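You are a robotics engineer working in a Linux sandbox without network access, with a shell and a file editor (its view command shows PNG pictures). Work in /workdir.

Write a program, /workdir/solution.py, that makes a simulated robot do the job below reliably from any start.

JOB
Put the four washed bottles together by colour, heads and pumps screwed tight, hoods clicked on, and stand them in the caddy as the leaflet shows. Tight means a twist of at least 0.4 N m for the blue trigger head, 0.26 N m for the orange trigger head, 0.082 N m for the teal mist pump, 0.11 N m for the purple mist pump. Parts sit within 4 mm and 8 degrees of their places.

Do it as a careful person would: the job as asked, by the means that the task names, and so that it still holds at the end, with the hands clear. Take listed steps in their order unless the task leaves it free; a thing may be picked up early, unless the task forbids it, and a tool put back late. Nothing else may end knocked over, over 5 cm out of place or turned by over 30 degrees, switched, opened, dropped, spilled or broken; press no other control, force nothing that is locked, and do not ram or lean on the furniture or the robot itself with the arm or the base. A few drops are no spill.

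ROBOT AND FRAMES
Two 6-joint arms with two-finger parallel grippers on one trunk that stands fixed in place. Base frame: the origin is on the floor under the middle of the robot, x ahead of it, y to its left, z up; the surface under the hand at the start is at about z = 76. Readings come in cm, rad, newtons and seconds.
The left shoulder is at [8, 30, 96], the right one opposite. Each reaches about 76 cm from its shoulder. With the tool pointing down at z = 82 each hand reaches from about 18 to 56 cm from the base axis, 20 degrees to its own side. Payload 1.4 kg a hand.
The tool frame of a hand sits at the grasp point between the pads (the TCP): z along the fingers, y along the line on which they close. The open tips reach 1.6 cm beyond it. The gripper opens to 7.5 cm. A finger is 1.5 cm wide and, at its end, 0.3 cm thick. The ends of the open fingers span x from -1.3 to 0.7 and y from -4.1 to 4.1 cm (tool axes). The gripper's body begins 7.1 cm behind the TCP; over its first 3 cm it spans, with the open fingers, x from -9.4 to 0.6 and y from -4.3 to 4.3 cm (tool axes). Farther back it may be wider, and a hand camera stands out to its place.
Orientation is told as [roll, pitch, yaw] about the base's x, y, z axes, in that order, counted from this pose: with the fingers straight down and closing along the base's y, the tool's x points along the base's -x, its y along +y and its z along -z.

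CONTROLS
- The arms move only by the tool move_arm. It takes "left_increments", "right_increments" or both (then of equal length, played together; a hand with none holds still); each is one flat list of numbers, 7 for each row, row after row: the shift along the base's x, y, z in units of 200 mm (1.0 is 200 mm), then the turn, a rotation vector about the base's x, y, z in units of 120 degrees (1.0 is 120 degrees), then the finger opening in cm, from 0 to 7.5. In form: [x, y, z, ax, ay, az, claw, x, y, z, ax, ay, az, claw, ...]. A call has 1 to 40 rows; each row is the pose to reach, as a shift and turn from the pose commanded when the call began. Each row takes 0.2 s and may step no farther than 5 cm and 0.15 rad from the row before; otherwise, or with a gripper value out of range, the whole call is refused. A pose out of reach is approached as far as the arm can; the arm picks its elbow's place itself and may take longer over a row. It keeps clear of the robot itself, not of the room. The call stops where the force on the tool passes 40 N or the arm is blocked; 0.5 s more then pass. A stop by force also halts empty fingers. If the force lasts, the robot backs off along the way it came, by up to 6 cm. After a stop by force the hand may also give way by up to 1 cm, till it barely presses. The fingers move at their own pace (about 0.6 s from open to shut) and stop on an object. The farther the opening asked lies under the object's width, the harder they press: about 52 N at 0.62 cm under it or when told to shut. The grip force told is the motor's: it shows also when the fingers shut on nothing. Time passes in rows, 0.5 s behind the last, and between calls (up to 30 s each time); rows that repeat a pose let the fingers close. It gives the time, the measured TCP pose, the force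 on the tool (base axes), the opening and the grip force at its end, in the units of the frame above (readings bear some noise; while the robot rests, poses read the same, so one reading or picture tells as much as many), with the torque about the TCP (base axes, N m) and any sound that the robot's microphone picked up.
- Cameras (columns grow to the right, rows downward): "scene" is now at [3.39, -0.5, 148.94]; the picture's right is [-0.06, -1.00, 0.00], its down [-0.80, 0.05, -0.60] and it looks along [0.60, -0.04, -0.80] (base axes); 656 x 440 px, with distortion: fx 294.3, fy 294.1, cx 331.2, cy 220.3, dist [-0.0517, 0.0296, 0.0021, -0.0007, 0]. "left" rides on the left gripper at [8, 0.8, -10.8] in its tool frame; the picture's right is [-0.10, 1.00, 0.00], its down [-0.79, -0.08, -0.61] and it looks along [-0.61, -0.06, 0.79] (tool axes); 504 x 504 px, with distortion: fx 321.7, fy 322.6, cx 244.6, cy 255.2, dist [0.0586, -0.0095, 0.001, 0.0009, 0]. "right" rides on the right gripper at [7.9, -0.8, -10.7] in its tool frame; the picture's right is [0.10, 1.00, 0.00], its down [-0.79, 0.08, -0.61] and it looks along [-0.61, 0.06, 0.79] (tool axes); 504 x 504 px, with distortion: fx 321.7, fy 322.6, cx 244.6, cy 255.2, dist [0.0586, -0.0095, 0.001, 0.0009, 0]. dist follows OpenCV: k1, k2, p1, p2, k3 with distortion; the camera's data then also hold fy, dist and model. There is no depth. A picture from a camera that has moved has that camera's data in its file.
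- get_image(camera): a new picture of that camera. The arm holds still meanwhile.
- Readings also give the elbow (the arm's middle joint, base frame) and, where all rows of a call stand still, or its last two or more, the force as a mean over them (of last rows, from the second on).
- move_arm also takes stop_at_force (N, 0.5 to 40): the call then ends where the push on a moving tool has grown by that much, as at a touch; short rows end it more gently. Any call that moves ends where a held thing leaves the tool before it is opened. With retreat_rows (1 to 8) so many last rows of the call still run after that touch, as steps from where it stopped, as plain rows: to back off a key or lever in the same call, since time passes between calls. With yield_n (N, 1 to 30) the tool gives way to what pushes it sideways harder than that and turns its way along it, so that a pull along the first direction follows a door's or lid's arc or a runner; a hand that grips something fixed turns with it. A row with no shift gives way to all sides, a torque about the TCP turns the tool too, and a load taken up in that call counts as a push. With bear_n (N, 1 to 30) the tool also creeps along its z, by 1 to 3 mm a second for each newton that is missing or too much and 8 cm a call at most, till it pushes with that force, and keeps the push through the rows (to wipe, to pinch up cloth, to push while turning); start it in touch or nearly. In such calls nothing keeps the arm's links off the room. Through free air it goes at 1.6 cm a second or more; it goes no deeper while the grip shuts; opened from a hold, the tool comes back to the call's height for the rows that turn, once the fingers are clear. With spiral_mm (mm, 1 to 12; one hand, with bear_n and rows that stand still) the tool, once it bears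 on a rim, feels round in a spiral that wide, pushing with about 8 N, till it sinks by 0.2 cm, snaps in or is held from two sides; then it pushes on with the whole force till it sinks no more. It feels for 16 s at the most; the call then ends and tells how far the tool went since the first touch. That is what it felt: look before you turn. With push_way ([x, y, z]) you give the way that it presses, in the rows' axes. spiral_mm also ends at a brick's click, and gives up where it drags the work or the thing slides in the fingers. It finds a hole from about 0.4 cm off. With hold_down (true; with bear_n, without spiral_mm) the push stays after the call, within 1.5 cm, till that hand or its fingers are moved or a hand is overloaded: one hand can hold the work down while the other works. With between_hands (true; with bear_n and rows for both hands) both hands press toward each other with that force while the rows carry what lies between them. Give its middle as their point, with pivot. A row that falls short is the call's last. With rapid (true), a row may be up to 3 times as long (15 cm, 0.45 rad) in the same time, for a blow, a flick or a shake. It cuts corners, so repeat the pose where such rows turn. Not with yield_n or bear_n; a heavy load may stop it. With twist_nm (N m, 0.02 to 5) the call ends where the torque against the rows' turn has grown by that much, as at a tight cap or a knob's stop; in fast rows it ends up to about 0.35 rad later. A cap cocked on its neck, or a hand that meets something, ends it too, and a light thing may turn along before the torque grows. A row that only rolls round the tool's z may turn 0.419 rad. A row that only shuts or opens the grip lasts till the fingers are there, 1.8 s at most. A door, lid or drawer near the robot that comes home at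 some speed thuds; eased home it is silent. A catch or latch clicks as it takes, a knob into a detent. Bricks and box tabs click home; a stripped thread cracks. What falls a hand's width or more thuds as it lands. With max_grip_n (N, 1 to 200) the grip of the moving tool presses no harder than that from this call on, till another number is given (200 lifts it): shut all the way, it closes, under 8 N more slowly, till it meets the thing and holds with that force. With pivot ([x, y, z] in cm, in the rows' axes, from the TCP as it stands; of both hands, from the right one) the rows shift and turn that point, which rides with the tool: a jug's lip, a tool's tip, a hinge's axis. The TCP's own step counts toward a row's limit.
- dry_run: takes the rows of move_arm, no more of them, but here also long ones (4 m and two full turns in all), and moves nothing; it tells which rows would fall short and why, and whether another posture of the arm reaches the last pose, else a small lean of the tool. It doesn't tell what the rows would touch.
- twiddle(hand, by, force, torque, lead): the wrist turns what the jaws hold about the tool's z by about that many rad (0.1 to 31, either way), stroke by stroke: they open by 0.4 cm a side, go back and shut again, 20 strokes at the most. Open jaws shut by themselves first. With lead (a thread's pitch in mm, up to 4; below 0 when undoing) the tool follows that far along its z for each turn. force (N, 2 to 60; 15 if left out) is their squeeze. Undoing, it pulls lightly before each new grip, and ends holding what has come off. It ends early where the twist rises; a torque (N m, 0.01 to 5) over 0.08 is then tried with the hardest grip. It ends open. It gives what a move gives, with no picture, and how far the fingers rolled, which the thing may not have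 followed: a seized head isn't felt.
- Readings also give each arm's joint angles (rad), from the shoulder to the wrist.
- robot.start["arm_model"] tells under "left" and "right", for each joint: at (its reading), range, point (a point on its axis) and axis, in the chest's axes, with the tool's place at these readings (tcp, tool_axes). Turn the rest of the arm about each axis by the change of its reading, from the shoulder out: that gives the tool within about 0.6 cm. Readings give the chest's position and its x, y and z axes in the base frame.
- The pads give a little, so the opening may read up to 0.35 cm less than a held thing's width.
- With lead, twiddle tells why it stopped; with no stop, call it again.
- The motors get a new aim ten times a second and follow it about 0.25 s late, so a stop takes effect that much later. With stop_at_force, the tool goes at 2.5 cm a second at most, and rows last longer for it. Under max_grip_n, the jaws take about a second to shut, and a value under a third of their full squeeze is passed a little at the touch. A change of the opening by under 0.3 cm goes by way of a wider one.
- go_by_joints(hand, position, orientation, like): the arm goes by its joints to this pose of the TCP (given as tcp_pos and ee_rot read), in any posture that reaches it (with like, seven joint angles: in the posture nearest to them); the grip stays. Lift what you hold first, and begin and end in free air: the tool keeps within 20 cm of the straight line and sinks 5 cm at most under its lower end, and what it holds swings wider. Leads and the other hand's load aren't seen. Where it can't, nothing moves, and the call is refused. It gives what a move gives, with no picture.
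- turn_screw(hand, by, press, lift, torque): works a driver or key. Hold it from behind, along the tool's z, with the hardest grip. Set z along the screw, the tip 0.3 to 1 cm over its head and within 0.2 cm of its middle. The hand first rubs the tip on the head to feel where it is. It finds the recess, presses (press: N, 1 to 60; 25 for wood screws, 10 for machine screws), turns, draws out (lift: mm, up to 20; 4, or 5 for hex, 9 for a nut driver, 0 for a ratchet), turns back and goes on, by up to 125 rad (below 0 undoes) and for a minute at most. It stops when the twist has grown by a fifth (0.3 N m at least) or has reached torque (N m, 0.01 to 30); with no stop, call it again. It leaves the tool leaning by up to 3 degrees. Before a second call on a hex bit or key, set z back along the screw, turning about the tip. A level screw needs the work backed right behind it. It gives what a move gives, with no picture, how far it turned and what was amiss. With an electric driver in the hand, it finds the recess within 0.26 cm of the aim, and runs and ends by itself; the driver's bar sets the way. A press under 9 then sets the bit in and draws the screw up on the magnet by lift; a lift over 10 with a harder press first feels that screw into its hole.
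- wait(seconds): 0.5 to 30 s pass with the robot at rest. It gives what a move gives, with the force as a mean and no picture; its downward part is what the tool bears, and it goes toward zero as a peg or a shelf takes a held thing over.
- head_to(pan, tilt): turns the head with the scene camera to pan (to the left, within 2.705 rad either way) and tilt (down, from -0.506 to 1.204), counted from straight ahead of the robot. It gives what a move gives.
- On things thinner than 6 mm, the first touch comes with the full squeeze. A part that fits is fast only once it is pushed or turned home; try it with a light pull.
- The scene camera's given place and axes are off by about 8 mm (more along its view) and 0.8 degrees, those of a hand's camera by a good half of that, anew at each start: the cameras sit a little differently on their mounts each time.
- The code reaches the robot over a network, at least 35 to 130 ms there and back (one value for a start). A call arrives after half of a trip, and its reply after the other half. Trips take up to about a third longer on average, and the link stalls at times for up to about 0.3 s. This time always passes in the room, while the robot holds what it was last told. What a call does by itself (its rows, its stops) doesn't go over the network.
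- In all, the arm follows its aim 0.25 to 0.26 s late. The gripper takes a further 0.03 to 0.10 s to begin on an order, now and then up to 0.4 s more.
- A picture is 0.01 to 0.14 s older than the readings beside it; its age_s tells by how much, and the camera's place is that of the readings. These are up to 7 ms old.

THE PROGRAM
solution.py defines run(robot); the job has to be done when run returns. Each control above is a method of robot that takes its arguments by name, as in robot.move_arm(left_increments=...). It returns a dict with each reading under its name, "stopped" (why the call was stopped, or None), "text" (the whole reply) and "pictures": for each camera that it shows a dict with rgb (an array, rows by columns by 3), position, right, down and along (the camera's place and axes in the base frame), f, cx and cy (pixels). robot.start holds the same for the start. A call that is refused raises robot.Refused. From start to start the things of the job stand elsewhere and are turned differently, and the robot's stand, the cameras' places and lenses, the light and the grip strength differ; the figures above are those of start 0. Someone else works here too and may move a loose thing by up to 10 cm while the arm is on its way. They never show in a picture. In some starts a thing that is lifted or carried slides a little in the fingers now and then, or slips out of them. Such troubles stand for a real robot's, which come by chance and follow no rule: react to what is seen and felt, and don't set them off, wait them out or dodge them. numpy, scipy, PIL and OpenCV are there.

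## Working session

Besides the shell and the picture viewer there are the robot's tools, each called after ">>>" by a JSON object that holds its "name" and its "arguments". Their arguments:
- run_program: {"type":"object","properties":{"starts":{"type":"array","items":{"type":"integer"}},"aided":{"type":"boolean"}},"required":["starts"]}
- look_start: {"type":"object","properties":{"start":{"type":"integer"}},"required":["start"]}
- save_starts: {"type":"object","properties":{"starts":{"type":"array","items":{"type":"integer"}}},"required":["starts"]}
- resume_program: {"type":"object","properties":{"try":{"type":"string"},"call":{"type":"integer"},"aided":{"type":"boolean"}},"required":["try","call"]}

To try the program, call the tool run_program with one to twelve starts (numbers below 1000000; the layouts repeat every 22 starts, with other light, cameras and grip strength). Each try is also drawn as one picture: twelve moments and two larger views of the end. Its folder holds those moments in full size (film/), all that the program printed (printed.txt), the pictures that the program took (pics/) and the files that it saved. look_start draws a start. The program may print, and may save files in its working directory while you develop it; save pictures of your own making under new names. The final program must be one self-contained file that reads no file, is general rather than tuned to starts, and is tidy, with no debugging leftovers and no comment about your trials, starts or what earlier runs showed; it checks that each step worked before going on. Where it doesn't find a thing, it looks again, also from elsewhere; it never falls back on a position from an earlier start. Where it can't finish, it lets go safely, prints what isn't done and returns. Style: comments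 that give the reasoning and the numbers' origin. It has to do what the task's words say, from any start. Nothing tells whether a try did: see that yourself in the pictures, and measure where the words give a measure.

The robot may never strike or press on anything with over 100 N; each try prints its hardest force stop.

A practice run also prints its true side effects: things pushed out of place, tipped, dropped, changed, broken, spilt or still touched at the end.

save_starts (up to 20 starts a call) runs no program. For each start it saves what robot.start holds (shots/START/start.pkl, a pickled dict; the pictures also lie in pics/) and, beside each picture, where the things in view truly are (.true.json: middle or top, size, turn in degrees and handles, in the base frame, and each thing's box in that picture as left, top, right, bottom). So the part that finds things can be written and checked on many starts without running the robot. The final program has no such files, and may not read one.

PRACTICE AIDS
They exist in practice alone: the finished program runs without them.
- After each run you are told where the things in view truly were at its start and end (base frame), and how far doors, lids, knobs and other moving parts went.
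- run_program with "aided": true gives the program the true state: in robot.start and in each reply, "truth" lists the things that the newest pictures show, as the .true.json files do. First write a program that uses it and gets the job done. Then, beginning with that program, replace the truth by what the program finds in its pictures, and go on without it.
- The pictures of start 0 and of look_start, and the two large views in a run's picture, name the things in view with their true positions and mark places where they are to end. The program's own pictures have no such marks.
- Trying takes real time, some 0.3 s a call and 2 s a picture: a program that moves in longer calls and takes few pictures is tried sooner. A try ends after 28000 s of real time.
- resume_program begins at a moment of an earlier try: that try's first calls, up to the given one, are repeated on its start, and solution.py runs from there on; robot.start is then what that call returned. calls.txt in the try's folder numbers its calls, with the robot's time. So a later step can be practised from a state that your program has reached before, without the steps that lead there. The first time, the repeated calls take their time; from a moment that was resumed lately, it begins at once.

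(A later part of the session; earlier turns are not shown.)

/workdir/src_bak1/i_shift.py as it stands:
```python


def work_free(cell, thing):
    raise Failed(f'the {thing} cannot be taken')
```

```bash
cd /workdir; cat src/g_plan.py
```

```text
# ---------------------------------------------------------------------------------------------
# Room for an arm, and ways through it
# ---------------------------------------------------------------------------------------------

@lru_cache(None)
def probes(hand):
    """Points over a hand, the way each moves as the fingers open, and the margin each keeps.
    They lie closest at the fingertips; the margin grows with their spacing."""
    groups = [(PALM.skin(1.5), 0), (CAMERA_BODY[hand].skin(1.2), 0)]
    for side, shape in FINGERS.items():
        groups += [(solid.skin(spacing), side) for solid, spacing in zip(shape.solids, (0.4, 0.8, 1.2))]
    points = np.vstack([p for p, _ in groups])
    sides = np.concatenate([np.full(len(p), side) for p, side in groups])
    return points, np.outer(sides, [0, 0.5, 0]), np.clip(-0.07 * (points[:, 2] + 1), 0, 0.7)


def hand_points(hand, T, opening):
    points, slide, margin = probes(hand)
    return carry(T, points + np.multiply.outer(opening, slide)), margin


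def gaps(points, obstacles, reach, floor=True):
    flat = points.reshape(-1, 3)
    found = np.minimum(flat[:, 2] - ground(flat, 0.2), reach) if floor else np.full(len(flat), float(reach))
    low, high = flat.min(0) - reach, flat.max(0) + reach
    for shape, T in obstacles:
        corners = carry(T, shape.corners)
        if (corners.max(0) > low).all() and (corners.min(0) < high).all():
            found = np.minimum(found, shape.gap(T, flat, reach))
    return found.reshape(points.shape[:-1])


def clearance(arm, q, opening, obstacles, load=None):
    """The least distance, up to 2 cm, of the arm from obstacles and bench in each of the postures q.
    load is a held shape with its pose in the tool frame."""
    joints, T = arm.body(q)
    points, margin = hand_points(arm.hand, T, opening)
    least = np.minimum((gaps(points, obstacles, 2.7) - margin).min(-1), off_trunk(arm, q, opening))
    # Balls stand for the wrist, the motor beside it and the forearm.
    wrist, bend, elbow = joints[:, 3], joints[:, 2], joints[:, 1]
    balls = [wrist + k * arm.motor_way(joints) for k in (0, 4, 6.5)] + [(wrist + bend) / 2 + 4 * arm.motor_way(joints)]
    balls += [bend + k * (elbow - bend) for k in (0, 0.2, 0.4, 0.6)]
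    least = np.minimum(least, gaps(np.stack(balls, 1), obstacles, 6.3).min(-1) - 4.3)
    if load:
        least = np.minimum(least, gaps(carry(T @ load[1], load[0].skin(0.7)), obstacles, 2).min(-1))
    return np.minimum(least, 2)


def extremes(T, opening):
    """The outermost corners of fingers and camera: enough for quick tests of many tool poses."""
    corners = np.array([[-0.6, 0.2, 1.4], [0.7, 0.2, 1.4], [-9.5, 2.4, -6], [0.8, 2.4, -6]])
    corners = corners + np.multiply.outer(opening, [[0, 0.5, 0]])
    camera = [[x, y, z] for x, z in ((10.1, -11.2), (8.7, -9.3), (7.9, -12.9)) for y in (-2, 2)]
    camera = np.broadcast_to(camera, corners.shape[:-2] + (6, 3))
    return carry(T, np.concatenate([corners, corners * [1, -1, 1], camera], -2))


def above_bench(T, opening):
    points = extremes(T, opening)
    return (points[..., 2] - ground(points)).min(-1)


def off_trunk(arm, q, opening):
    """The robot keeps off itself by its own readings, so this test does without the calibration."""
    return gaps(extremes(forward(arm.hand, q), opening), [(TRUNK, HOME)], 2, False).min(-1)


def densely(waypoints):
    """A path through postures in steps of about a centimetre at the hand."""
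    return np.vstack([np.linspace(a, b, int(norm((b - a) * [45, 45, 35, 25, 18, 10])) + 2)
                      for a, b in zip(waypoints, waypoints[1:])])


def find_path(arm, start, goal, opening, obstacles, load, margin, ceiling):
    """A way between two postures that keeps a margin from obstacles: straight if it can be, else
    lifted by as little as will do, else by way of a random posture. Near its ends it may be as tight
    as they are; away from them the hand stays more than ceiling above the bench."""
    def clear(waypoints):
        path = densely(waypoints)
        count, T = np.arange(len(path)), arm.tool(path)
        height, aside = above_bench(T, opening), norm(T[:, None, :2, 3] - T[[0, -1], :2, 3], axis=2)
        if (height < np.minimum(ceiling, (height[[0, -1]] + 1.2 * aside).min(1) - 2)).any():
            return None
        need = np.minimum(margin, np.minimum(ends[0] + 0.06 * margin * count, ends[1] + 0.06 * margin * count[::-1]) - 0.15)
        for part in (count[3::6], count):
            if len(part) and (clearance(arm, path[part], opening, obstacles, load) < need[part]).any():
                return None
        return path

    def raised(q, height):
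        for back in np.linspace(0, 1, 6):  # the higher it goes, the less far the arm reaches
            T = arm.tool(q)
            inward = unit((arm.body(q)[0][0] - T[:3, 3]) * [1, 1, 0])
            lifted = arm.posture(shifted(T, height * (UP + back * inward)))
            if leeway(lifted) > 0.05:
                return lifted
        return q + [0, -0.02 * height, 0, 0, 0, 0]

    def choices():
        yield [start, goal]
        for height in (3, 6, 10, 15, 20):
            first, last, middle = (raised(q, height) for q in (start, goal, (start + goal) / 2))
            yield from ([start, middle, goal], [start, first, goal], [start, last, goal],
                        [start, first, last, goal], [start, first, raised((first + last) / 2, 5), last, goal])
        for k in range(150):
            first, last = raised(start, RNG.uniform(0, 14)), raised(goal, RNG.uniform(0, 14))
            middle = first + RNG.uniform(0.2, 0.8) * (last - first) + RNG.normal(0, 0.15 + k / 400, 6)
            if leeway(middle) > 0.05:
                yield [start, first, middle, last, goal] if k % 3 else [start, middle, goal]

    ends = clearance(arm, np.array([start, goal]), opening, obstacles, load)
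    return next((path for path in map(clear, choices()) if path is not None), None)


TALLEST = 16.5  # a finished bottle or a head in the rack stands no higher above the bench


def surroundings(cell, arm):
    return FIXTURES + cell.loose(arm.held) + cell.other(arm).shapes()


def standing_by(cell, arm, *without):
    """What stands round an arm once the other one is parked."""
    return FIXTURES + cell.loose(*without) + cell.other(arm).shapes(PARKED)


def travel(cell, arm, goal):
    """While something is lost it may stand anywhere, so the hand then goes over the top if it can."""
    load, obstacles = (arm.held.shape, arm.grip) if arm.held else None, surroundings(cell, arm)
    for margin, ceiling in [(1.2, TALLEST)] * cell.wary + [(1.2, 0), (0.4, 0)]:
        path = find_path(arm, arm.q, goal, arm.opening, obstacles, load, margin, ceiling)
        if path is not None:
            break
    else:
        raise Failed(f'no clear way for the {arm.hand} arm')
    arm.refuge = None
    stopped = cell.follow(arm, path, 0.4 if margin < 1 else 0.7 if load else 1)
    if stopped:
        raise Failed(f'the {arm.hand} arm stopped on its way: {stopped}')


def retreat(cell, arm):
    """Takes a hand back from among things, letting go of whatever it has not properly taken."""
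    if arm.pick and not arm.held:
        cell.jaws(arm, max(arm.pick.opening, arm.opening))
        arm.pick = None
    refuge, arm.refuge = arm.refuge, None
    if refuge is not None:
        cell.line(arm, refuge, stop_at_force=25)


def park(cell, *arms):
    for arm in arms:
        if not arm.parked:
            travel(cell, arm, PARKED)


# ---------------------------------------------------------------------------------------------
# Choosing a grasp that works both where a thing is and where it is to go
# ---------------------------------------------------------------------------------------------

BACK = 4.5  # the straight part of an approach or retreat


class Grasps:
    """Random grasps round the axis of a shape at pose T: tool (the tool's pose in the shape's
    frame), the width between the pads, the opening to come in with, and a merit. They keep off
    the bench there and at some pose of the goal. A grasp's lean is the angle between the fingers
    and the way down the axis."""

    def __init__(self, shape, T, count, goal=None, handles=None):
        usable = [h for h in shape.handles if (handles is None or h[0] in handles) and (goal is None or goal.allows(h[0]))]
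        chosen = RNG.integers(len(usable), size=count)
        what, low, high, self.width = (np.array(column)[chosen] for column in zip(*usable))
        frame = np.where((what == 'nozzle')[:, None, None], NOZZLE, HOME)
        self.opening = np.minimum(self.width + RNG.choice([0.6, 0.9, 1.4, 2.2], count), FULL_OPEN)
        z, way, up = RNG.uniform(low, high), RNG.choice([-1, 1], count), (T[2, :3] @ frame[:, :3, :3]).T
        # On a lying handle the fingers close about level and come from above.
        turn, lean = np.where(abs(up[2]) < 0.7, [
            np.arctan2(up[1], up[0]) + RNG.normal(size=count) * RNG.choice([0.06, 0.4], count),
            np.arccos(up[2].clip(-1, 1)) + RNG.uniform(-1.4, 1.4, count)
        ], [RNG.uniform(0, 2 * np.pi, count),
            RNG.uniform(0, 2, count) * (RNG.random(count) > 0.04) + (np.pi - 2) * (up[2] < 0)])
        turn = np.where(np.isin(what, ('shroud', 'nozzle')), np.round(turn / np.pi) * np.pi, turn)  # flat sides
        lean = lean * (goal is None or not goal.from_above)
        contact = np.c_[RNG.uniform(-0.7, 0.1, count) * abs(np.sin(lean)), np.zeros(count), RNG.uniform(-1.2, 0.9, count)]
        self.tool = (frame @ pose(np.outer(z, UP)) @ spin(2, turn) @ spin(1, lean) @ spin(2, np.pi * (way < 0))
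                     @ TOOL_DOWN @ pose(-contact))
        # Few grasps on a low thing clear the bench by chance, so the pads slide up till they do.
        for rest in [T] + ([goal.poses[RNG.integers(len(goal.poses), size=count)]] if goal else []):
            placed = rest @ self.tool
            short = np.clip(RNG.uniform(0.22, 0.45, count) - above_bench(placed, self.opening), 0, 3)
            self.tool = self.tool @ pose(short[:, None] * placed[:, 2, :3] * [1, 0, 1])
        # A round handle touches a pad along a line. The longer that is, the less the thing can
        # swivel; the deeper inside the pad, the less a small error matters.
        on_handle = inv(frame) @ self.tool
        line = on_handle[:, 2, 3:] + np.linspace(-2.4, 2.4, 25)
        x, _, ahead = np.moveaxis(carry(inv(on_handle), line[..., None] * UP), -1, 0)
        depth = np.min([1.4 - ahead, 0.7 - x, 0.77 * (x + 0.6) + 0.64 * (1.4 - ahead), x + 1.9, ahead + 2.6], 0)
        depth[(line < low[:, None]) | (line > high[:, None])] = 0
        length, depth = 0.2 * (depth > 0.1).sum(1), depth.max(1)
        self.merit = (0.6 * np.minimum(length, 2.2) + 2.5 * np.minimum(depth, 0.7)
                      - (what == 'neck') - (what == 'tube') * (1.5 - 0.2 * z) - 0.5 * (what == 'nozzle'))
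        self.what, self.twists = what, (lean == 0) & (what == ('collar' if shape.round else 'shroud'))
        self.keep((length > 0.7) & (depth > 0.35))

    def keep(self, which):
        for name, column in vars(self).items():
            setattr(self, name, column[which])

    def fits(self, hand, shape, i):
        """How far the open fingers stay from the rest of the thing on their way in; below zero
        if they would hit it, or shut on anything but the handle."""
        def least(T, opening):
            points, margin = hand_points(hand, T, opening)
            return (gaps(points, [(shape, HOME)], 1.5, False) - margin / 2).min(-1)
        found = np.min([least(backed(self.tool[i], back), self.opening[i]) for back in (0, 1.2, 2.8)], 0)
        return np.where(least(self.tool[i], self.width[i] + 0.2) < -0.03, -1, found)


def backed(T, by):
    return T @ pose([0, 0, -by])


def lift_needed(cell, thing, T):
    """How far a thing at pose T has to rise to come free, or None if something is over it."""
    if thing.kinds[0] in TUBE and T[2, 2] > 0.98 and T[2, 3] > 83:
        return TUBE[thing.kinds[0]] + 0.9  # it hangs by its tube in a rack or a neck
    if thing.kinds[0] == 'body' and in_caddy(T):
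        return 5.0
    skin = carry(T, thing.shape.skin(0.4))
    rising = gaps(skin + np.arange(0, 13, 0.4)[:, None, None] * UP, FIXTURES + cell.loose(thing), 1, False)
    # It may brush along what it touches now, and a light touch on the way only nudges it.
    if (rising >= np.minimum(rising[0] - 0.1, 0)).all():
        return 3.0


def reachable(arm, T, opening, lift):
    """Leeway of the arm at tool poses T, backed off from them and lifted; -1 if the hand would
    meet the bench or the robot's own plate."""
    found = np.where(above_bench(T, opening) > 0.2, 9.0, -1)
    for other in (lambda A: A, lambda A: backed(A, BACK), lambda A: shifted(A, lift * UP)):
        i = np.flatnonzero(found > 0.03)
        poses = other(T[i])
        x, _, z = np.moveaxis(extremes(inv(arm.base) @ poses, opening[i]), -1, 0)
        off_plate = ((x > PLATE[0] + 0.3) | (z > PLATE[1] + 0.3)).all(-1)
        found[i] = np.where(off_plate, np.minimum(found[i], leeway(arm.posture(poses))), -1)
    return found


def room(arm, T, opening, width, lift, obstacles):
    """Clearance of the open hand coming in to T, and of the shut one as it lifts."""
    found = np.full(len(T), 2.0)
    stages = [(backed(T, back), opening) for back in (0, 1.5, 3, BACK)]
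    stages += [(shifted(T, by * UP), width) for by in np.linspace(0, lift, int(lift / 1.6) + 2)[1:]]
    for poses, jaws in stages:
        i = np.flatnonzero(found > 0.1)
        if len(i):
            found[i] = np.minimum(found[i], clearance(arm, arm.posture(poses[i]), jaws[i], obstacles))
    return found


def comfort(arm, T, leeways, gap):
    """The merit of tool poses. Across the body the readings err most, and a camera that looks
    upward sees no furniture to put that right."""
    across = -SIDE[arm.hand] * (inv(arm.base) @ T)[..., 1, 3]
    return (5 * np.minimum(leeways, 0.3) + 4 * np.minimum(gap, 0.4) + 0.7 * np.minimum(gap, 1)
            - 0.07 * np.maximum(across, 0) - 1.5 * ramp((T @ arm.mount)[..., 2, 2], -0.55, 0.1))


class Pick:
    """One way to take a thing, and perhaps to put it somewhere."""

    def __init__(self, arm, grasps, i, lift, merit):
        self.arm, self.lift, self.merit, self.goal = arm, lift, merit, None
        for name in ('tool', 'width', 'opening', 'what', 'twists'):
            setattr(self, name, getattr(grasps, name)[i])


def batches(order, size=120, most=2400):
    return [order[k:k + size] for k in range(0, min(len(order), most), size)]


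def find_picks(arm, shape, T, lift, obstacles, grasps, wanted=60):
    """The best grasps that can take a shape from pose T."""
    if not len(grasps.tool):
        return []
    tools, picks = T @ grasps.tool, []
    leeways = reachable(arm, tools, grasps.opening, lift)
    hopes = grasps.merit + comfort(arm, tools, leeways, above_bench(tools, grasps.opening))
    order = np.argsort(-hopes - RNG.uniform(0, 1, len(tools)))
    for i in batches(order[leeways[order] > 0.06]):
        i = i[clearance(arm, arm.posture(tools[i]), grasps.opening[i], obstacles) > 0.1]
        if len(i):
            gap = grasps.fits(arm.hand, shape, i)
            i, gap = i[gap > 0.15], gap[gap > 0.15]
        if len(i):
            gap = np.minimum(gap, room(arm, tools[i], grasps.opening[i], grasps.width[i], lift, obstacles))
            merits = grasps.merit[i] + comfort(arm, tools[i], leeways[i], gap)
            picks += [Pick(arm, grasps, k, lift, merit) for k, merit in zip(i[gap > 0.15], merits[gap > 0.15])]
        if len(picks) >= wanted:
            break
    return sorted(picks, key=lambda p: -p.merit)


class Goal:
    """Poses at any of which a thing may be set down from drop cm above, with a merit for each. The
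    work there may need the fingers straight from above, or gain by a grasp that can twist. For a
    mere stopover any handle will do."""

    def __init__(self, poses, drop, merits=0.0, from_above=False, twisting=0.0, stopover=False):
        self.poses, self.drop = poses.reshape(-1, 4, 4), drop
        self.merits = np.zeros(len(self.poses)) + merits
        self.from_above, self.twisting, self.stopover = from_above, twisting, stopover

    def allows(self, handle):
        return self.stopover or handle not in MAKESHIFT


def turned(T, count=24):
    """The poses T, each turned about its own z in even steps."""
    return (T.reshape(-1, 1, 4, 4) @ spin(2, np.arange(count) * 2 * np.pi / count)).reshape(-1, 4, 4)


def find_places(picks, goal, obstacles, least=1.0):
    """For each of one arm's picks, the best pose of the goal that it can set the thing at, and that
    one's merit. least scales the margins that are asked for."""
    arm = picks[0].arm
    tools, openings, widths = (np.array([getattr(p, name) for p in picks]) for name in ('tool', 'opening', 'width'))
    T = (goal.poses[None] @ tools[:, None]).reshape(-1, 4, 4)
    grasp, place = np.divmod(np.arange(len(T)), len(goal.poses))
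    leeways = reachable(arm, T, openings[grasp], goal.drop)
    order = np.argsort(-(comfort(arm, T, leeways, 0) + goal.merits[place] + RNG.uniform(0, 1, len(T))))
    best, merits = np.zeros(len(tools), int), np.full(len(tools), -np.inf)
    for k, i in enumerate(batches(order[leeways[order] > 0.06 * least])):
        if k > 5 and merits.max() > -np.inf:
            break
        for j, gap in zip(i, room(arm, T[i], openings[grasp[i]], widths[grasp[i]], goal.drop, obstacles)):
            merit = comfort(arm, T[j], leeways[j], gap) + goal.merits[place[j]]
            if gap > 0.2 * least and merit > merits[grasp[j]]:
                best[grasp[j]], merits[grasp[j]] = place[j], merit
    return goal.poses[best], merits


def serving(arm, grasps, poses, lift):
    """For each of some poses of a thing and each grasp, the arm's leeway there."""
    T = (poses[:, None] @ grasps.tool).reshape(-1, 4, 4)
    return reachable(arm, T, np.tile(grasps.opening, len(poses)), lift).reshape(len(poses), -1)


def keep_serving(arm, grasps, goal, obstacles):
    """Grasps that reach none of a sample of the goal's poses are not worth a closer look."""
    grasps.keep(np.arange(min(len(grasps.tool), 90000 // min(len(goal.poses), 24))))
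    if len(grasps.tool):
        some = goal.poses[RNG.permutation(len(goal.poses))[:90000 // len(grasps.tool)]]
        there = serving(arm, grasps, some, goal.drop).max(0)
        grasps.merit += 3 * np.minimum(there, 0.3) + goal.twisting * grasps.twists
        grasps.keep(there > 0.06)
    if len(goal.poses) == 1 and len(grasps.tool):
        grasps.keep(clearance(arm, arm.posture(goal.poses[0] @ grasps.tool), grasps.opening, obstacles) > 0.15)


def find_transfer(cell, thing, lift, goal):
    """The best Pick, with its goal pose, that takes a thing to the goal in one grasp, or None."""
    found = []
    for arm in cell.free_arms() if len(goal.poses) else ():
        obstacles = standing_by(cell, arm, thing)
        grasps = Grasps(thing.shape, thing.pose, 30000, goal)
        grasps.keep(reachable(arm, thing.pose @ grasps.tool, grasps.opening, lift) > 0.06)
        keep_serving(arm, grasps, goal, obstacles)
        picks = find_picks(arm, thing.shape, thing.pose, lift, obstacles, grasps)
        for pick, place, merit in zip(picks, *find_places(picks, goal, obstacles)) if picks else ():
            pick.goal, pick.merit = place, pick.merit + merit
            found += [pick] * bool(merit > -np.inf)
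    return max(found, key=lambda p: p.merit, default=None)


def find_route(cell, thing, goal):
    """The first Pick on a thing's way to the goal, and whether it leads right there. Failing
    that it leads to a place from which one more grasp does, or two more."""
    lift = lift_needed(cell, thing, thing.pose)
    for regrasps in range(3 if lift else 0):
        goal = stopovers(cell, thing, goal) if regrasps else goal
        pick = find_transfer(cell, thing, lift, goal)
        if pick:
            return pick, not regrasps
    return None, False


def find_place(cell, arm, goal):
    """The best pose of the goal for what an arm holds, or None."""
    arm.pick.tool = inv(arm.grip)
    if len(goal.poses) and goal.allows(arm.pick.what) and (not goal.from_above or angle(-arm.grip[:3, 2], UP) < 0.25):
        place, merit = find_places([arm.pick], goal, standing_by(cell, arm, arm.held), least=0.4)
        return place[0] if merit[0] > -np.inf else None


def on_mat(cell, thing, count, attitudes):
    """Random poses on the mat, each with one of some attitudes (tilt and roll in degrees), and
    how far each stays from everything else."""
    tilt, roll = np.transpose(np.array(attitudes)[RNG.integers(len(attitudes), size=count)]) * DEG
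    T = laid(thing.shape, np.c_[RNG.uniform(*zip(MAT_X, MAT_Y, (-np.pi, np.pi)), (count, 3)), tilt, roll, np.zeros(count)])
    # What lies may roll a little, so it stays farther from the mat's edge.
    corners, border = carry(T, thing.shape.corners[::3]), np.where(tilt > 0.1, 2.5, 0.5)
    T = T[ground(corners, -border[:, None]).min(1) == MAT_TOP]
    points = carry(T, thing.shape.skin(1.5))
    gap = np.minimum(gaps(points, FIXTURES + cell.loose(thing), 5, False), gaps(points, [(TRUNK, cell.base)], 5, False))
    # Under a rack there is room, but no way in from above.
    gap = np.minimum(gap, gaps(points * [1, 1, 0] + 84.2 * UP, [(PUMP_RACK, HOME), (HEAD_RACK, pose(-2.2 * UP))], 5, False)).min(1)
    return T[gap > 1.5], gap[gap > 1.5]


def attitudes(cell, thing):
    """How a thing rests by itself on the mat, as tilt and roll. A round one lies on any side: it
    keeps its present roll, or takes one at which the fingers that hold it are level."""
    arm = cell.holder(thing)
    if not thing.round:
        rolls = [-90, 90]
    elif arm:
        rolls = np.arctan2(*arm.grip[1, :2]) / DEG + np.array([0, 180])
    else:
        rolls = [np.arctan2(thing.pose[2, 1], -thing.pose[2, 0]) / DEG]
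    return [(102 if thing.kinds == ('head',) else 90, roll) for roll in rolls] + [(0, 0)] * (thing.kinds[0] not in TUBE)


def stopovers(cell, thing, goal=None):
    """Places to set a thing down from which a new grasp takes it on to the goal, the better the
    more easily. Standing is better than lying, since it cannot roll."""
    T, gap = on_mat(cell, thing, 1500, attitudes(cell, thing))
    T, gap = T[:250], gap[:250]
    merits = 0.4 * gap + 3 * np.maximum(T[:, 2, 2], 0) - 0.02 * norm(T[:, :3, 3] - thing.middle, axis=1)
    onward = np.full(len(T), float(goal is None))
    for arm in cell.arms.values() if goal and len(goal.poses) else ():
        for lying in np.unique(T[:, 2, :3].round(3), axis=0):
            alike = np.flatnonzero(norm(T[:, 2, :3] - lying, axis=1) < 0.01)
            grasps = Grasps(thing.shape, T[alike[0]], 6000, goal)
            grasps.keep(above_bench(T[alike[0]] @ grasps.tool, grasps.opening) > 0.2)
            keep_serving(arm, grasps, goal, FIXTURES + cell.loose(thing))
            grasps.keep(np.argsort(-grasps.merit - RNG.uniform(0, 2, len(grasps.tool)))[:400])
            if len(grasps.tool):
                grasps.keep((grasps.fits(arm.hand, thing.shape, slice(None)) > 0.2) & ~np.isin(grasps.what, MAKESHIFT))
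            if len(grasps.tool):
                ease = serving(arm, grasps, T[alike], 3)
                onward[alike] = np.maximum(onward[alike], (ease > 0.1).any(1) + np.minimum((ease > 0.2).mean(1), 0.3) * 4)
    return Goal(T[onward > 0], 3, (merits + 3 * onward)[onward > 0], stopover=True)


TOP_GRASP = {'pump': LOOSE['pump'] + 0.7, 'head': LOOSE['head'] + 4.4}  # the TCP above a bottle's bottom
MAT_STROKE = 3.4  # most of the wrist's roll


def unrolled(arm, T, grip):
    """Poses of a thing held with that grip, turned about its axis till the wrist's roll is in mid-range."""
    for _ in range(2):
        T = T @ spin(2, -SIDE[arm.hand] * arm.posture(T @ inv(grip))[..., 5])
    return T


def stations(cell, bottle):
    """Places all along the mat to stand a bottle at for work from straight above, by either hand
    through a whole stroke, with their merits, and whether the first is where it stands already."""
    T, gap = on_mat(cell, bottle, 1200, [(0, 0)])
    obstacles = FIXTURES + cell.loose(bottle)
    stays = bottle.standing and abs(bottle.pose[2, 3] - ground(bottle.middle)) < 0.3 and not cell.holder(bottle)
    if stays:
        T, gap = np.r_[[bottle.pose], T], np.r_[gaps(carry(bottle.pose, bottle.shape.skin(1.5)), obstacles, 5, False).min(), gap]
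    grip = inv(pose(TOP_GRASP[CLOSURE[bottle.colour]] * UP) @ TOOL_DOWN)
    merits = np.full(len(T), -np.inf)
    for arm in cell.arms.values():
        tools = unrolled(arm, T, grip)[:, None] @ spin(2, np.linspace(-1, 1, 5) * MAT_STROKE / 2) @ inv(grip)
        ease = np.minimum(leeway(arm.posture(tools)), leeway(arm.posture(backed(tools, BACK + 1.5)))).min(1)
        i = np.flatnonzero(ease > 0.1)[:120]
        if len(i):
            free = clearance(arm, arm.posture(tools[i].reshape(-1, 4, 4)), 4.5, obstacles).reshape(len(i), -1).min(1)
            merit = 10 * np.minimum(ease[i], 0.25) + free + 0.3 * gap[i] - 0.01 * abs(T[i, 1, 3] + 3)
            merits[i] = np.maximum(merits[i], np.where(free > 0.8, merit, -np.inf))
    least = max(merits.max() - 1.5, 0)
    stays = stays and merits[0] > least - 0.6
    merits[0] += 2.5 * stays  # what moving it would cost
    order = np.argsort(-merits)[:np.sum(merits > least)]
    best = order[np.sort(np.unique(T[order, 1, 3] // 5, return_index=True)[1])]
    if not len(best):
        raise Failed(f'no place to work on the {bottle}')
    return T[best], merits[best], stays
```

```bash
cd /workdir; cat src/g_track.py src/h_hands.py src/i_shift.py
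```

```text
# ---------------------------------------------------------------------------------------------
# Keeping track of things that have been found
# ---------------------------------------------------------------------------------------------

def without_spin(thing, cover):
    """A round thing's turn about its own axis does not show, so a fit shall leave it alone."""
    keep = np.eye(6)
    if thing.round:
        keep[3:, 3:] -= 0.99 * np.outer(thing.pose[:3, 2], thing.pose[:3, 2])
    return keep @ cover @ keep.T


def resting(thing, shift, turn):
    """Covariance for a thing that may have moved along its support, but hardly off it."""
    if abs(thing.pose[2, 2]) > 0.995:
        return spread([shift, shift, 0.06], [0.7, 0.7, turn])
    return spread([shift, shift, 0.15], [turn / 2, turn / 2, turn])


def level(thing):
    """What stands on mat, bench or the caddy's floor is truly upright and at that height."""
    floor = CADDY_FLOOR if in_caddy(thing.pose) else ground(thing.middle)
    if thing.standing and thing.kinds[0] not in TUBE and abs(thing.pose[2, 3] - floor) < 0.6:
        thing.pose = pose([*thing.middle[:2], floor], swing(thing.pose[:3, 2], UP) @ thing.pose[:3, :3])


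def in_the_way(cell, thing):
    return [(s, T, 0.03) for s, T in FURNITURE + cell.loose(thing)]


def in_view(cell, thing, view):
    return len(Trace(view, [(thing.shape, thing.pose)], thing.middle, in_the_way(cell, thing), 3).uv) > 30


def refit(cell, thing, views, cover, tries=2, least=0.68):
    """Moves a thing's noted pose to where the views show it and returns that Fit, or None if they
    do not show it there."""
    parts, cover = [(thing.shape, thing.pose)], without_spin(thing, cover)
    fit = max((Fit(views, parts, thing.middle, cover, in_the_way(cell, thing), 3) for _ in range(tries)),
              key=lambda f: f.support)
    cell.note('fit', thing, views, fit)
    T = fit.move @ thing.pose
    if fit.count > 20 and fit.support > least and any(agreement(cell, view, thing, T) > 0.2 for view in views):
        thing.pose, thing.missing = T, False
        return fit


def agreement(cell, view, thing, T):
    """How much of its colour a view shows where a thing at pose T has it; 1 if too little of that is
    in sight. At the right pose this is above 0.25, and nearly always above 0.5."""
    towards = at(inv(T), view.pose[:3, 3]) - thing.shape.centre
    points, white, _ = (table[np.argmax(SIDES @ towards)] for table in looks(thing.shape))
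    points = carry(T, points[~white])
    seen = view.shows(points, [(s, A, 0.3) for s, A in FURNITURE + cell.loose(thing) + [(TRAY, TRAY_POSE)]])
    if seen.sum() < 8 or seen.mean() < 0.4:
        return 1.0
    return lookup(view.paint(thing.colour), view.project(points[seen])[0]).mean()


def check(cell, view):
    """Notes the things that a view shows to be gone from their places."""
    for thing in cell.things:
        if thing.pose is not None and not cell.holder(thing) and agreement(cell, view, thing, thing.pose) < 0.2:
            thing.missing = True
            cell.note('text', thing, 'MISSING')
    return view


def look(cell, arm):
    return check(cell, cell.hand_view(arm))


def see_resting(cell, arm, thing, *views):
    """Finds a thing that should rest about where it is noted; failing that, looks wider and wider.
    One view tells little about some turns, which a wide search would so leave to chance."""
    level(thing)
    if any(in_view(cell, thing, view) for view in views):
        doubt = arm.doubt(arm.q, thing.middle)
        for shift, turn, tries, least in ((0.15, 1.5, 1, 0.85), (0.3, 4, 2, 0.76), (0.7, 10, 4, 0.66)):
            if refit(cell, thing, views, resting(thing, shift, turn) + doubt, tries, least):
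                thing.inspected = least > 0.7
                return
        thing.missing = True
    if thing.missing:
        raise Failed(f'the {thing} is not where it was')


def slack(arm, slide, swivel):
    """Covariance of a held thing. Flat pads fix it sideways, but it can slide along them, swivel
    between them, and roll a little about its own axis."""
    axes, thing = np.kron(np.eye(2), arm.pose[:3, :3]), arm.held
    axes[:3, 3:] = np.cross(arm.pose[:3, :3].T, thing.middle - arm.pose[:3, 3]).T
    cover = axes @ spread([slide, 0.05, slide], [0.7, swivel, 0.7]) @ axes.T
    cover[3:, 3:] += np.outer(thing.pose[:3, 2], thing.pose[:3, 2]) * (0.6 * swivel * DEG) ** 2
    return cover


SLIPS = ((0.1, 1.5, 1, 0.86), (0.25, 5, 2, 0.78), (0.6, 14, 5, 0.68))  # slide, swivel, tries, least support


def see_held(cell, arm, view):
    for slide, swivel, tries, least in SLIPS if in_view(cell, arm.held, view) else ():
        if refit(cell, arm.held, [view], slack(arm, slide, swivel), tries, least):
            arm.grip = inv(arm.pose) @ arm.held.pose
            return True
    return False


def fit_base(cell, view, base, reach=1.0):
    """Fits what a held thing is to go on or in: a bottle, or else the caddy. None if too little shows."""
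    shape, T = (base.shape, base.pose) if base else (CADDY, HOME)
    blockers = [blocker for blocker in in_the_way(cell, base) if blocker[0] is not shape]
    fit = Fit([view], [(shape, T)], at(T, shape.high * UP), spread(0.2 * reach, 0.3 * reach), blockers, 3)
    cell.note('text', f'base n{fit.count} sup{fit.support:.2f}', fit.step)
    return fit if fit.count > 60 and fit.support > 0.7 else None


def sight(cell, arm, base, goal=None):
    """Finds exactly how a held thing stands to its base (see fit_base). One camera tells little
    along its line of sight, and a hand's own often does not show the base at all, so the other
    hand looks too. Given the tool's goal it goes where it sees well and is out of the way, else it
    looks from where it is. Each view is tied to the base, so that the arms' errors cancel."""
    thing, other = arm.held, cell.other(arm)
    views = [look(cell, arm)]
    see_held(cell, arm, views[0])
    if not other.parked:
        views.append(look(cell, other))
    views = [view for view in views if (in_view(cell, base, view) if base else fit_base(cell, view, None))]
    if goal is not None and not other.held:
        low = carry(thing.pose, thing.shape.skin(1.2))
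        points = np.vstack([low, low[low[:, 2] < low[:, 2].min() + 5] * [1, 1, 0] + (low[:, 2].min() - 2) * UP])
        beside = [part for T in (arm.pose, goal, backed(goal, BACK)) for part in arm.shapes(arm.posture(T), FULL_OPEN)]
        for _ in range(2 - len(views)):
            views += filter(None, [look_at(cell, [other], points, 23, views, [thing, base], beside)])
    if base:
        see_resting(cell, other if len(views) > 1 else arm, base, *views)
    tied = [(view, fit) for view in views for fit in [fit_base(cell, view, base)] if fit]
    for view, fit in tied:
        view.pose = inv(fit.move) @ view.pose
    pivot, views = thing.middle, [view for view, _ in tied]
    doubt = 1.5 * arm.doubt(arm.q, pivot) + spread(0.08, 0.3)
    for slide, swivel, tries, least in SLIPS if views else ():
        fit = refit(cell, thing, views, slack(arm, slide, swivel) + doubt, tries + 1, least - 0.06)
        if fit:
            # Part of the difference is the arm's error, the rest lies in the grip.
            seen, cover = thing.pose, np.linalg.inv(fit.weight + fit.prior) + slack(arm, slide, swivel) + spread(0.1, 1)
            arm.learn(arm.q, seen @ inv(arm.grip), np.linalg.inv(cover), pivot)
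            arm.grip = inv(arm.tool(arm.q)) @ seen
            arm.locate()
            return True
    return False


def inspect(cell, thing):
    """What lies is seen from close by and from two sides before a grasp is chosen for it."""
    if thing.standing or thing.inspected:
        return
    views = []
    for _ in range(2):
        points = carry(thing.pose, thing.shape.skin(1.5))
        views += filter(None, [look_at(cell, cell.free_arms(), points, 19, views, [thing])])
    if views and not refit(cell, thing, views, spread(0.35, 5), 3):
        thing.missing = True
        raise Failed(f'the {thing} is not where it was')
    thing.inspected = True


def find_missing(cell):
    """Looks for what is gone from its place: from the head, then round where it was, then elsewhere."""
    lost = [thing for thing in cell.things if thing.missing]
    if not lost:
        return
    hints = [thing.middle for thing in lost if thing.pose is not None]
    for thing in lost:
        thing.pose = None
    cell.wary = True
    try:
        park(cell, *cell.arms.values())
        views = [check(cell, cell.scene_view())]
        for x, y, _ in hints[:2]:
            views += filter(None, [look_at(cell, cell.free_arms(), area((x - 9, x + 9), (y - 9, y + 9)), 27, views)])
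    finally:
        cell.wary = False
    survey(cell, [thing for thing in cell.things if thing.missing], views)


# ---------------------------------------------------------------------------------------------
# Taking a thing and setting it down. A picture before each touch and after each grasp puts the
# thing's pose right as that hand sees it, so that what is left of the arm's error cancels.
# ---------------------------------------------------------------------------------------------

def creep(cell, arm, T, force=20):
    """A straight move among things. Joint friction alone reads as up to 15 N."""
    stopped = cell.line(arm, T, stop_at_force=force)
    if stopped:
        raise Failed(f'the {arm.hand} hand met something: {stopped}')


def touch_down(cell, arm, force):
    """Sinks till the hand presses down with that force."""
    cell.move(arm, [[0] * 6] * 4, bear_n=force, push_way=[0, 0, -1])


def approach(cell, arm, thing, where, opening):
    """Brings the fingers to BACK short of the pose that where() gives. It looks from farther off
    first, in case someone has moved the thing to where the hand is going."""
    park(cell, cell.other(arm))
    hovers = arm.posture(np.array([shifted(backed(where(), back), rise * UP)
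                                   for back, rise in ((10, 4), (12, 1), (7, 5), (9, 0), (4, 4), (BACK, 0))]))
    gap = np.min([clearance(arm, hovers, o, surroundings(cell, arm)) for o in (opening, arm.opening)], 0)
    if gap.max() < 0.8:
        cell.jaws(arm, opening)
        gap = clearance(arm, hovers, opening, surroundings(cell, arm))
    travel(cell, arm, hovers[np.argmax(np.where(leeway(hovers) > 0.04, np.minimum(gap, 0.8), -9))])
    cell.jaws(arm, opening)
    see_resting(cell, arm, thing, look(cell, arm))
    travel(cell, arm, arm.posture(backed(where(), BACK)))
    arm.refuge = arm.pose
    see_resting(cell, arm, thing, look(cell, arm))


def come_in(cell, arm, T):
    """The joints' friction is the same all along a straight way, so the hand settles on the way in."""
    cell.line(arm, backed(T, BACK - 1))
    cell.line(arm, backed(T, 2.4))
    cell.settle(arm, backed(T, 2.4))
    creep(cell, arm, T)
    cell.settle(arm, T, 0.12)


def grasp(cell, thing, pick):
    arm = pick.arm
    cell.note('pick', thing, pick)
    approach(cell, arm, thing, lambda: thing.pose @ pick.tool, pick.opening)
    T = thing.pose @ pick.tool
    if room(arm, T[None], np.array([pick.opening]), np.array([pick.width]), 0, FIXTURES + cell.loose(thing))[0] < 0:
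        raise Failed(f'the {thing} lies otherwise than it seemed')
    arm.pick = pick
    come_in(cell, arm, T)
    # Shutting centres the thing between the pads.
    grip = inv(arm.pose) @ thing.pose
    cell.jaws(arm, 0)
    if not -0.45 < arm.opening - pick.width < 0.25:
        thing.missing = True
        raise Failed(f'the fingers missed the {thing}')
    arm.held, arm.grip, arm.refuge = thing, pose((grip - inv(pick.tool))[:3, 3] * [1, 0, 1]) @ inv(pick.tool), None
    arm.locate()


def check_grip(cell, arm):
    """A tube is too thin to show in the fingers' opening, so there the picture decides."""
    thing = arm.held
    if not see_held(cell, arm, look(cell, arm)) and arm.pick.what == 'tube':
        arm.held, thing.missing = None, True
        raise Failed(f'the fingers missed the {thing}')


def take(cell, thing, pick):
    grasp(cell, thing, pick)
    creep(cell, pick.arm, shifted(pick.arm.pose, pick.lift * UP), 25)
    check_grip(cell, pick.arm)


def let_go(cell, arm):
    thing, arm.held = arm.held, None
    arm.refuge = backed(arm.pose, BACK)
    cell.jaws(arm, arm.pick.opening)
    arm.pick = None
    cell.line(arm, backed(arm.pose, BACK))
    see_resting(cell, arm, thing, look(cell, arm))


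def bring(cell, arm, goal, drop, base=None, exactly=False):
    """Takes what is held to drop over the goal, which may be a place on another thing, the base.
    Returns the tool's pose for the goal itself."""
    goal, thing = inv(base.pose) @ goal if base else goal, arm.held
    foot = thing.shape.low[2] * UP  # the point that goes in first

    def place():
        return (base.pose if base else HOME) @ goal
    park(cell, cell.other(arm))
    travel(cell, arm, arm.posture(shifted(place() @ inv(arm.grip), (drop + 0.8) * UP)))
    arm.refuge = arm.pose
    for _ in range(3):
        if exactly:
            seen = sight(cell, arm, base, place() @ inv(arm.grip))
        else:
            view = look(cell, arm)
            seen = see_held(cell, arm, view) or not base
            if base:
                see_resting(cell, arm, base, view)
        if not seen:
            raise Failed(f'the {thing} does not show in the fingers')
        error = at(place(), foot) - at(thing.pose, foot)
        cell.settle(arm, shifted(place() @ inv(arm.grip), drop * UP), 0.08 if exactly else 0.12, at(arm.grip, foot))
        if norm(error[:2]) < 1 and angle(place()[:3, 2], thing.pose[:3, 2]) < 3 * DEG:
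            break
    return place() @ inv(arm.grip)


def put_down(cell, arm, goal):
    T = bring(cell, arm, goal, 3)
    creep(cell, arm, shifted(T, 0.6 * UP))
    cell.settle(arm, shifted(T, 0.5 * UP), 0.15)
    creep(cell, arm, shifted(T, 0.1 * UP))
    touch_down(cell, arm, 3)
    let_go(cell, arm)


def set_aside(cell, arm, goal=None):
    """Sets down what is held: where it serves the goal, else where it rests well, else anyhow."""
    def choices():
        onward = stopovers(cell, arm.held, goal)
        yield onward
        yield stopovers(cell, arm.held, onward if goal else None)
        yield stopovers(cell, arm.held)
        T, _ = on_mat(cell, arm.held, 4000, RNG.uniform([40, -180], [140, 180], (500, 2)))
        yield Goal(T, 3, -12 * abs(T[:, 2, 2]), stopover=True)
    place = next((p for p in (find_place(cell, arm, c) for c in choices()) if p is not None), None)
    if place is None:
        raise Failed(f'no place to set the {arm.held} down')
    put_down(cell, arm, place)


def advance(cell, thing, goal):
    """The Pick that takes a thing right to the goal. If there is none yet, it moves the thing on by
    one stage and returns None."""
    if cell.holder(thing):
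        return set_aside(cell, cell.holder(thing), goal)
    inspect(cell, thing)
    pick, direct = find_route(cell, thing, goal)
    if direct:
        return pick
    if not pick:
        return work_free(cell, thing)
    take(cell, thing, pick)
    put_down(cell, pick.arm, pick.goal)


def fetch(cell, thing, goal):
    """Gets a thing into a hand that can set it at the goal. Returns that arm and the pose to use."""
    for _ in range(16):
        arm = cell.holder(thing)
        place = find_place(cell, arm, goal) if arm else None
        if place is not None:
            return arm, place
        pick = advance(cell, thing, goal)
        if pick:
            take(cell, thing, pick)
    raise Failed(f'no grasp takes the {thing} where it has to go')


def stand(cell, bottle, station):
    put_down(cell, *fetch(cell, bottle, Goal(turned(station), 3)))


def fetch_for(cell, part, bottle, height, drop, **needs):
    """Like fetch, for a part that goes on a bottle at that height. The bottle is first stood at
    the station that serves this best."""
    def over(poses, merits, count):
        return Goal(turned(poses @ pose(height * UP), count), drop, np.repeat(merits, count), **needs)
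    for _ in range(20):
        poses, merits, stays = stations(cell, bottle)
        arm = cell.holder(part)
        place = find_place(cell, arm, over(poses[:1], 0, 48)) if arm and stays else None
        if place is not None:
            return arm, place
        if cell.holder(bottle) or (arm and not stays):
            stand(cell, bottle, poses[np.argmax(merits - 0.08 * norm(poses[:, :3, 3] - part.middle, axis=1))])
            continue
        pick = advance(cell, part, over(poses, merits, 24))
        if pick:
            best = norm(poses[:, :2, 3] - pick.goal[:2, 3], axis=1).argmin()
            take(cell, part, pick) if stays and best == 0 else stand(cell, bottle, poses[best])
    raise Failed(f'no grasp takes the {part} to its bottle')


# ---------------------------------------------------------------------------------------------
# Getting a thing out from under a rack or out of a corner. If the fingers can get hold of it, a
# random tree finds a way out for both. If not, shut fingertips push it toward where they can;
# a push is foreseen only roughly, so the robot looks and plans anew after each.
# ---------------------------------------------------------------------------------------------

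class Field:
    """The distance from some shapes on a grid, for quick tests of very many poses."""

    STEP = 0.2

    def __init__(self, shapes, low, high, reach, floor):
        x, y, z = axes = [np.arange(a, b, self.STEP) for a, b in zip(low, high)]
        self.values = np.full((len(x), len(y), len(z)), reach, np.float16)
        if floor:
            self.values[:] = np.minimum(np.float32(z) - np.float32(ground(box(x, y, [0]))).reshape(len(x), -1, 1), reach)
        for solid, T in ((solid, T) for shape, T in shapes for solid in shape.solids):
            corners = carry(T, solid.corners)
            i, j, k = (slice(*np.searchsorted(axis, (c.min() - reach, c.max() + reach))) for axis, c in zip(axes, corners.T))
            sheet = carry(inv(T), box([0], y[j], z[k]).reshape(-1, 3))
            for along, block in zip(x[i], self.values[i, j, k]):
                block[:] = np.minimum(block, solid.gap(sheet + along * T[0, :3]).reshape(block.shape))
        self.scale = (pose(self.STEP / 2 - np.array(low)) / self.STEP)[:3]

    def at(self, T, points, slide=0.0, opening=0.0):
        """The distance of each of a body's points, for each of its poses T. See probes for the rest."""
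        rows = self.scale @ T
        rows = np.float32(np.concatenate([rows, rows[..., 1:2] * np.reshape(opening, (-1, 1, 1))], 2))
        columns = np.float32(np.c_[points, np.ones(len(points)), np.zeros(len(points)) + slide].T)
        index = 0
        for axis, size in enumerate(self.values.shape):
            index = index * size + (rows[:, axis] @ columns).clip(0, size - 1).astype(np.int32)
        return np.float32(self.values.ravel()[index])

    def hand(self, hand, T, opening, least):
        """The hand's clearance at each of T; once it is under least, it is not worked out further."""
        points, slide, margin = probes(hand)
        found, opening = np.full(len(T), 9.0), np.zeros(len(T)) + opening
        for part in (np.s_[::31], np.s_[::6], np.s_[1::2]):
            for i in batches(np.flatnonzero(found > least), 500, len(T)):
                found[i] = np.minimum(found[i], (self.at(T[i], points[part], slide[part, 1], opening[i]) - margin[part]).min(1))
        return found

    def entered(self, arm, T, opening, least):
        """The same all along the hand's way in to T, and below zero out of the arm's reach."""
        found, opening = np.full(len(T), 9.0), np.zeros(len(T)) + opening
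        for back in (0, 2, BACK):
            i = np.flatnonzero(found > least)
            found[i] = np.minimum(found[i], self.hand(arm.hand, backed(T[i], back), opening[i], least))
            if not back:
                i = np.flatnonzero(found > least)
                found[i[reachable(arm, T[i], opening[i], 0) < 0.08]] = -1
        return found

    def slope(self, T, points):
        """The horizontal way in which the distance grows, at one point for each of the poses T of
        this field's frame. It is shorter than 1 on a surface that faces up or down."""
        around = 0.4 * np.array([[1, 0, 0], [0, 1, 0], [-1, 0, 0], [0, -1, 0]])
        values = self.at(inv(T) @ pose(points), around)
        return (values[:, :2] - values[:, 2:]) / 0.8


@lru_cache(2)
def own_field(shape):
    return Field([(shape, HOME)], shape.low - 2.2, shape.high + 2.2, 2, False)


def find_way_out(field, thing, picks, margin):
    """One of the picks, and tool poses that take it with the thing out into the open; or None."""
    arm, skin = picks[0].arm, thing.shape.skin(0.5)
    grips, widths = inv(np.array([p.tool for p in picks])), np.array([p.width for p in picks])
    points, slide, _ = probes(arm.hand)
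    # Looking up from a point: how far it is to the side of whatever hangs over it.
    roofs = np.uint8((field.values[:, :, field.values.shape[2] // 4:] < 0.6).any(2))
    roofs = cv2.distanceTransform(roofs, cv2.DIST_L2, 3) * Field.STEP

    def rooms(T, k):
        return np.c_[field.hand(arm.hand, T, widths[k], -1), field.at(T @ grips[k], skin).min(1)]

    def passes(A, B, k, before):
        """Which straight moves keep the margin, or at least gain on what they start with."""
        steps, good = step_between(A, B, A[:, :3, 3]), np.ones(len(A), bool)
        lengths = norm(steps[:, :3], axis=1) + 10 * norm(steps[:, 3:], axis=1)
        for part in np.linspace(1, 0, int(lengths.max() / 0.6) + 2)[:-1]:
            i = np.flatnonzero(good)
            T = nudged(A[i], part * steps[i], A[i, :3, 3])
            need = np.minimum(margin, before[i] + (0.12 * part * lengths[i, None] - 0.1))
            good[i] = (rooms(T, k[i]) > need).all(1) & (leeway(arm.posture(T)) > 0.05)
        return good
```

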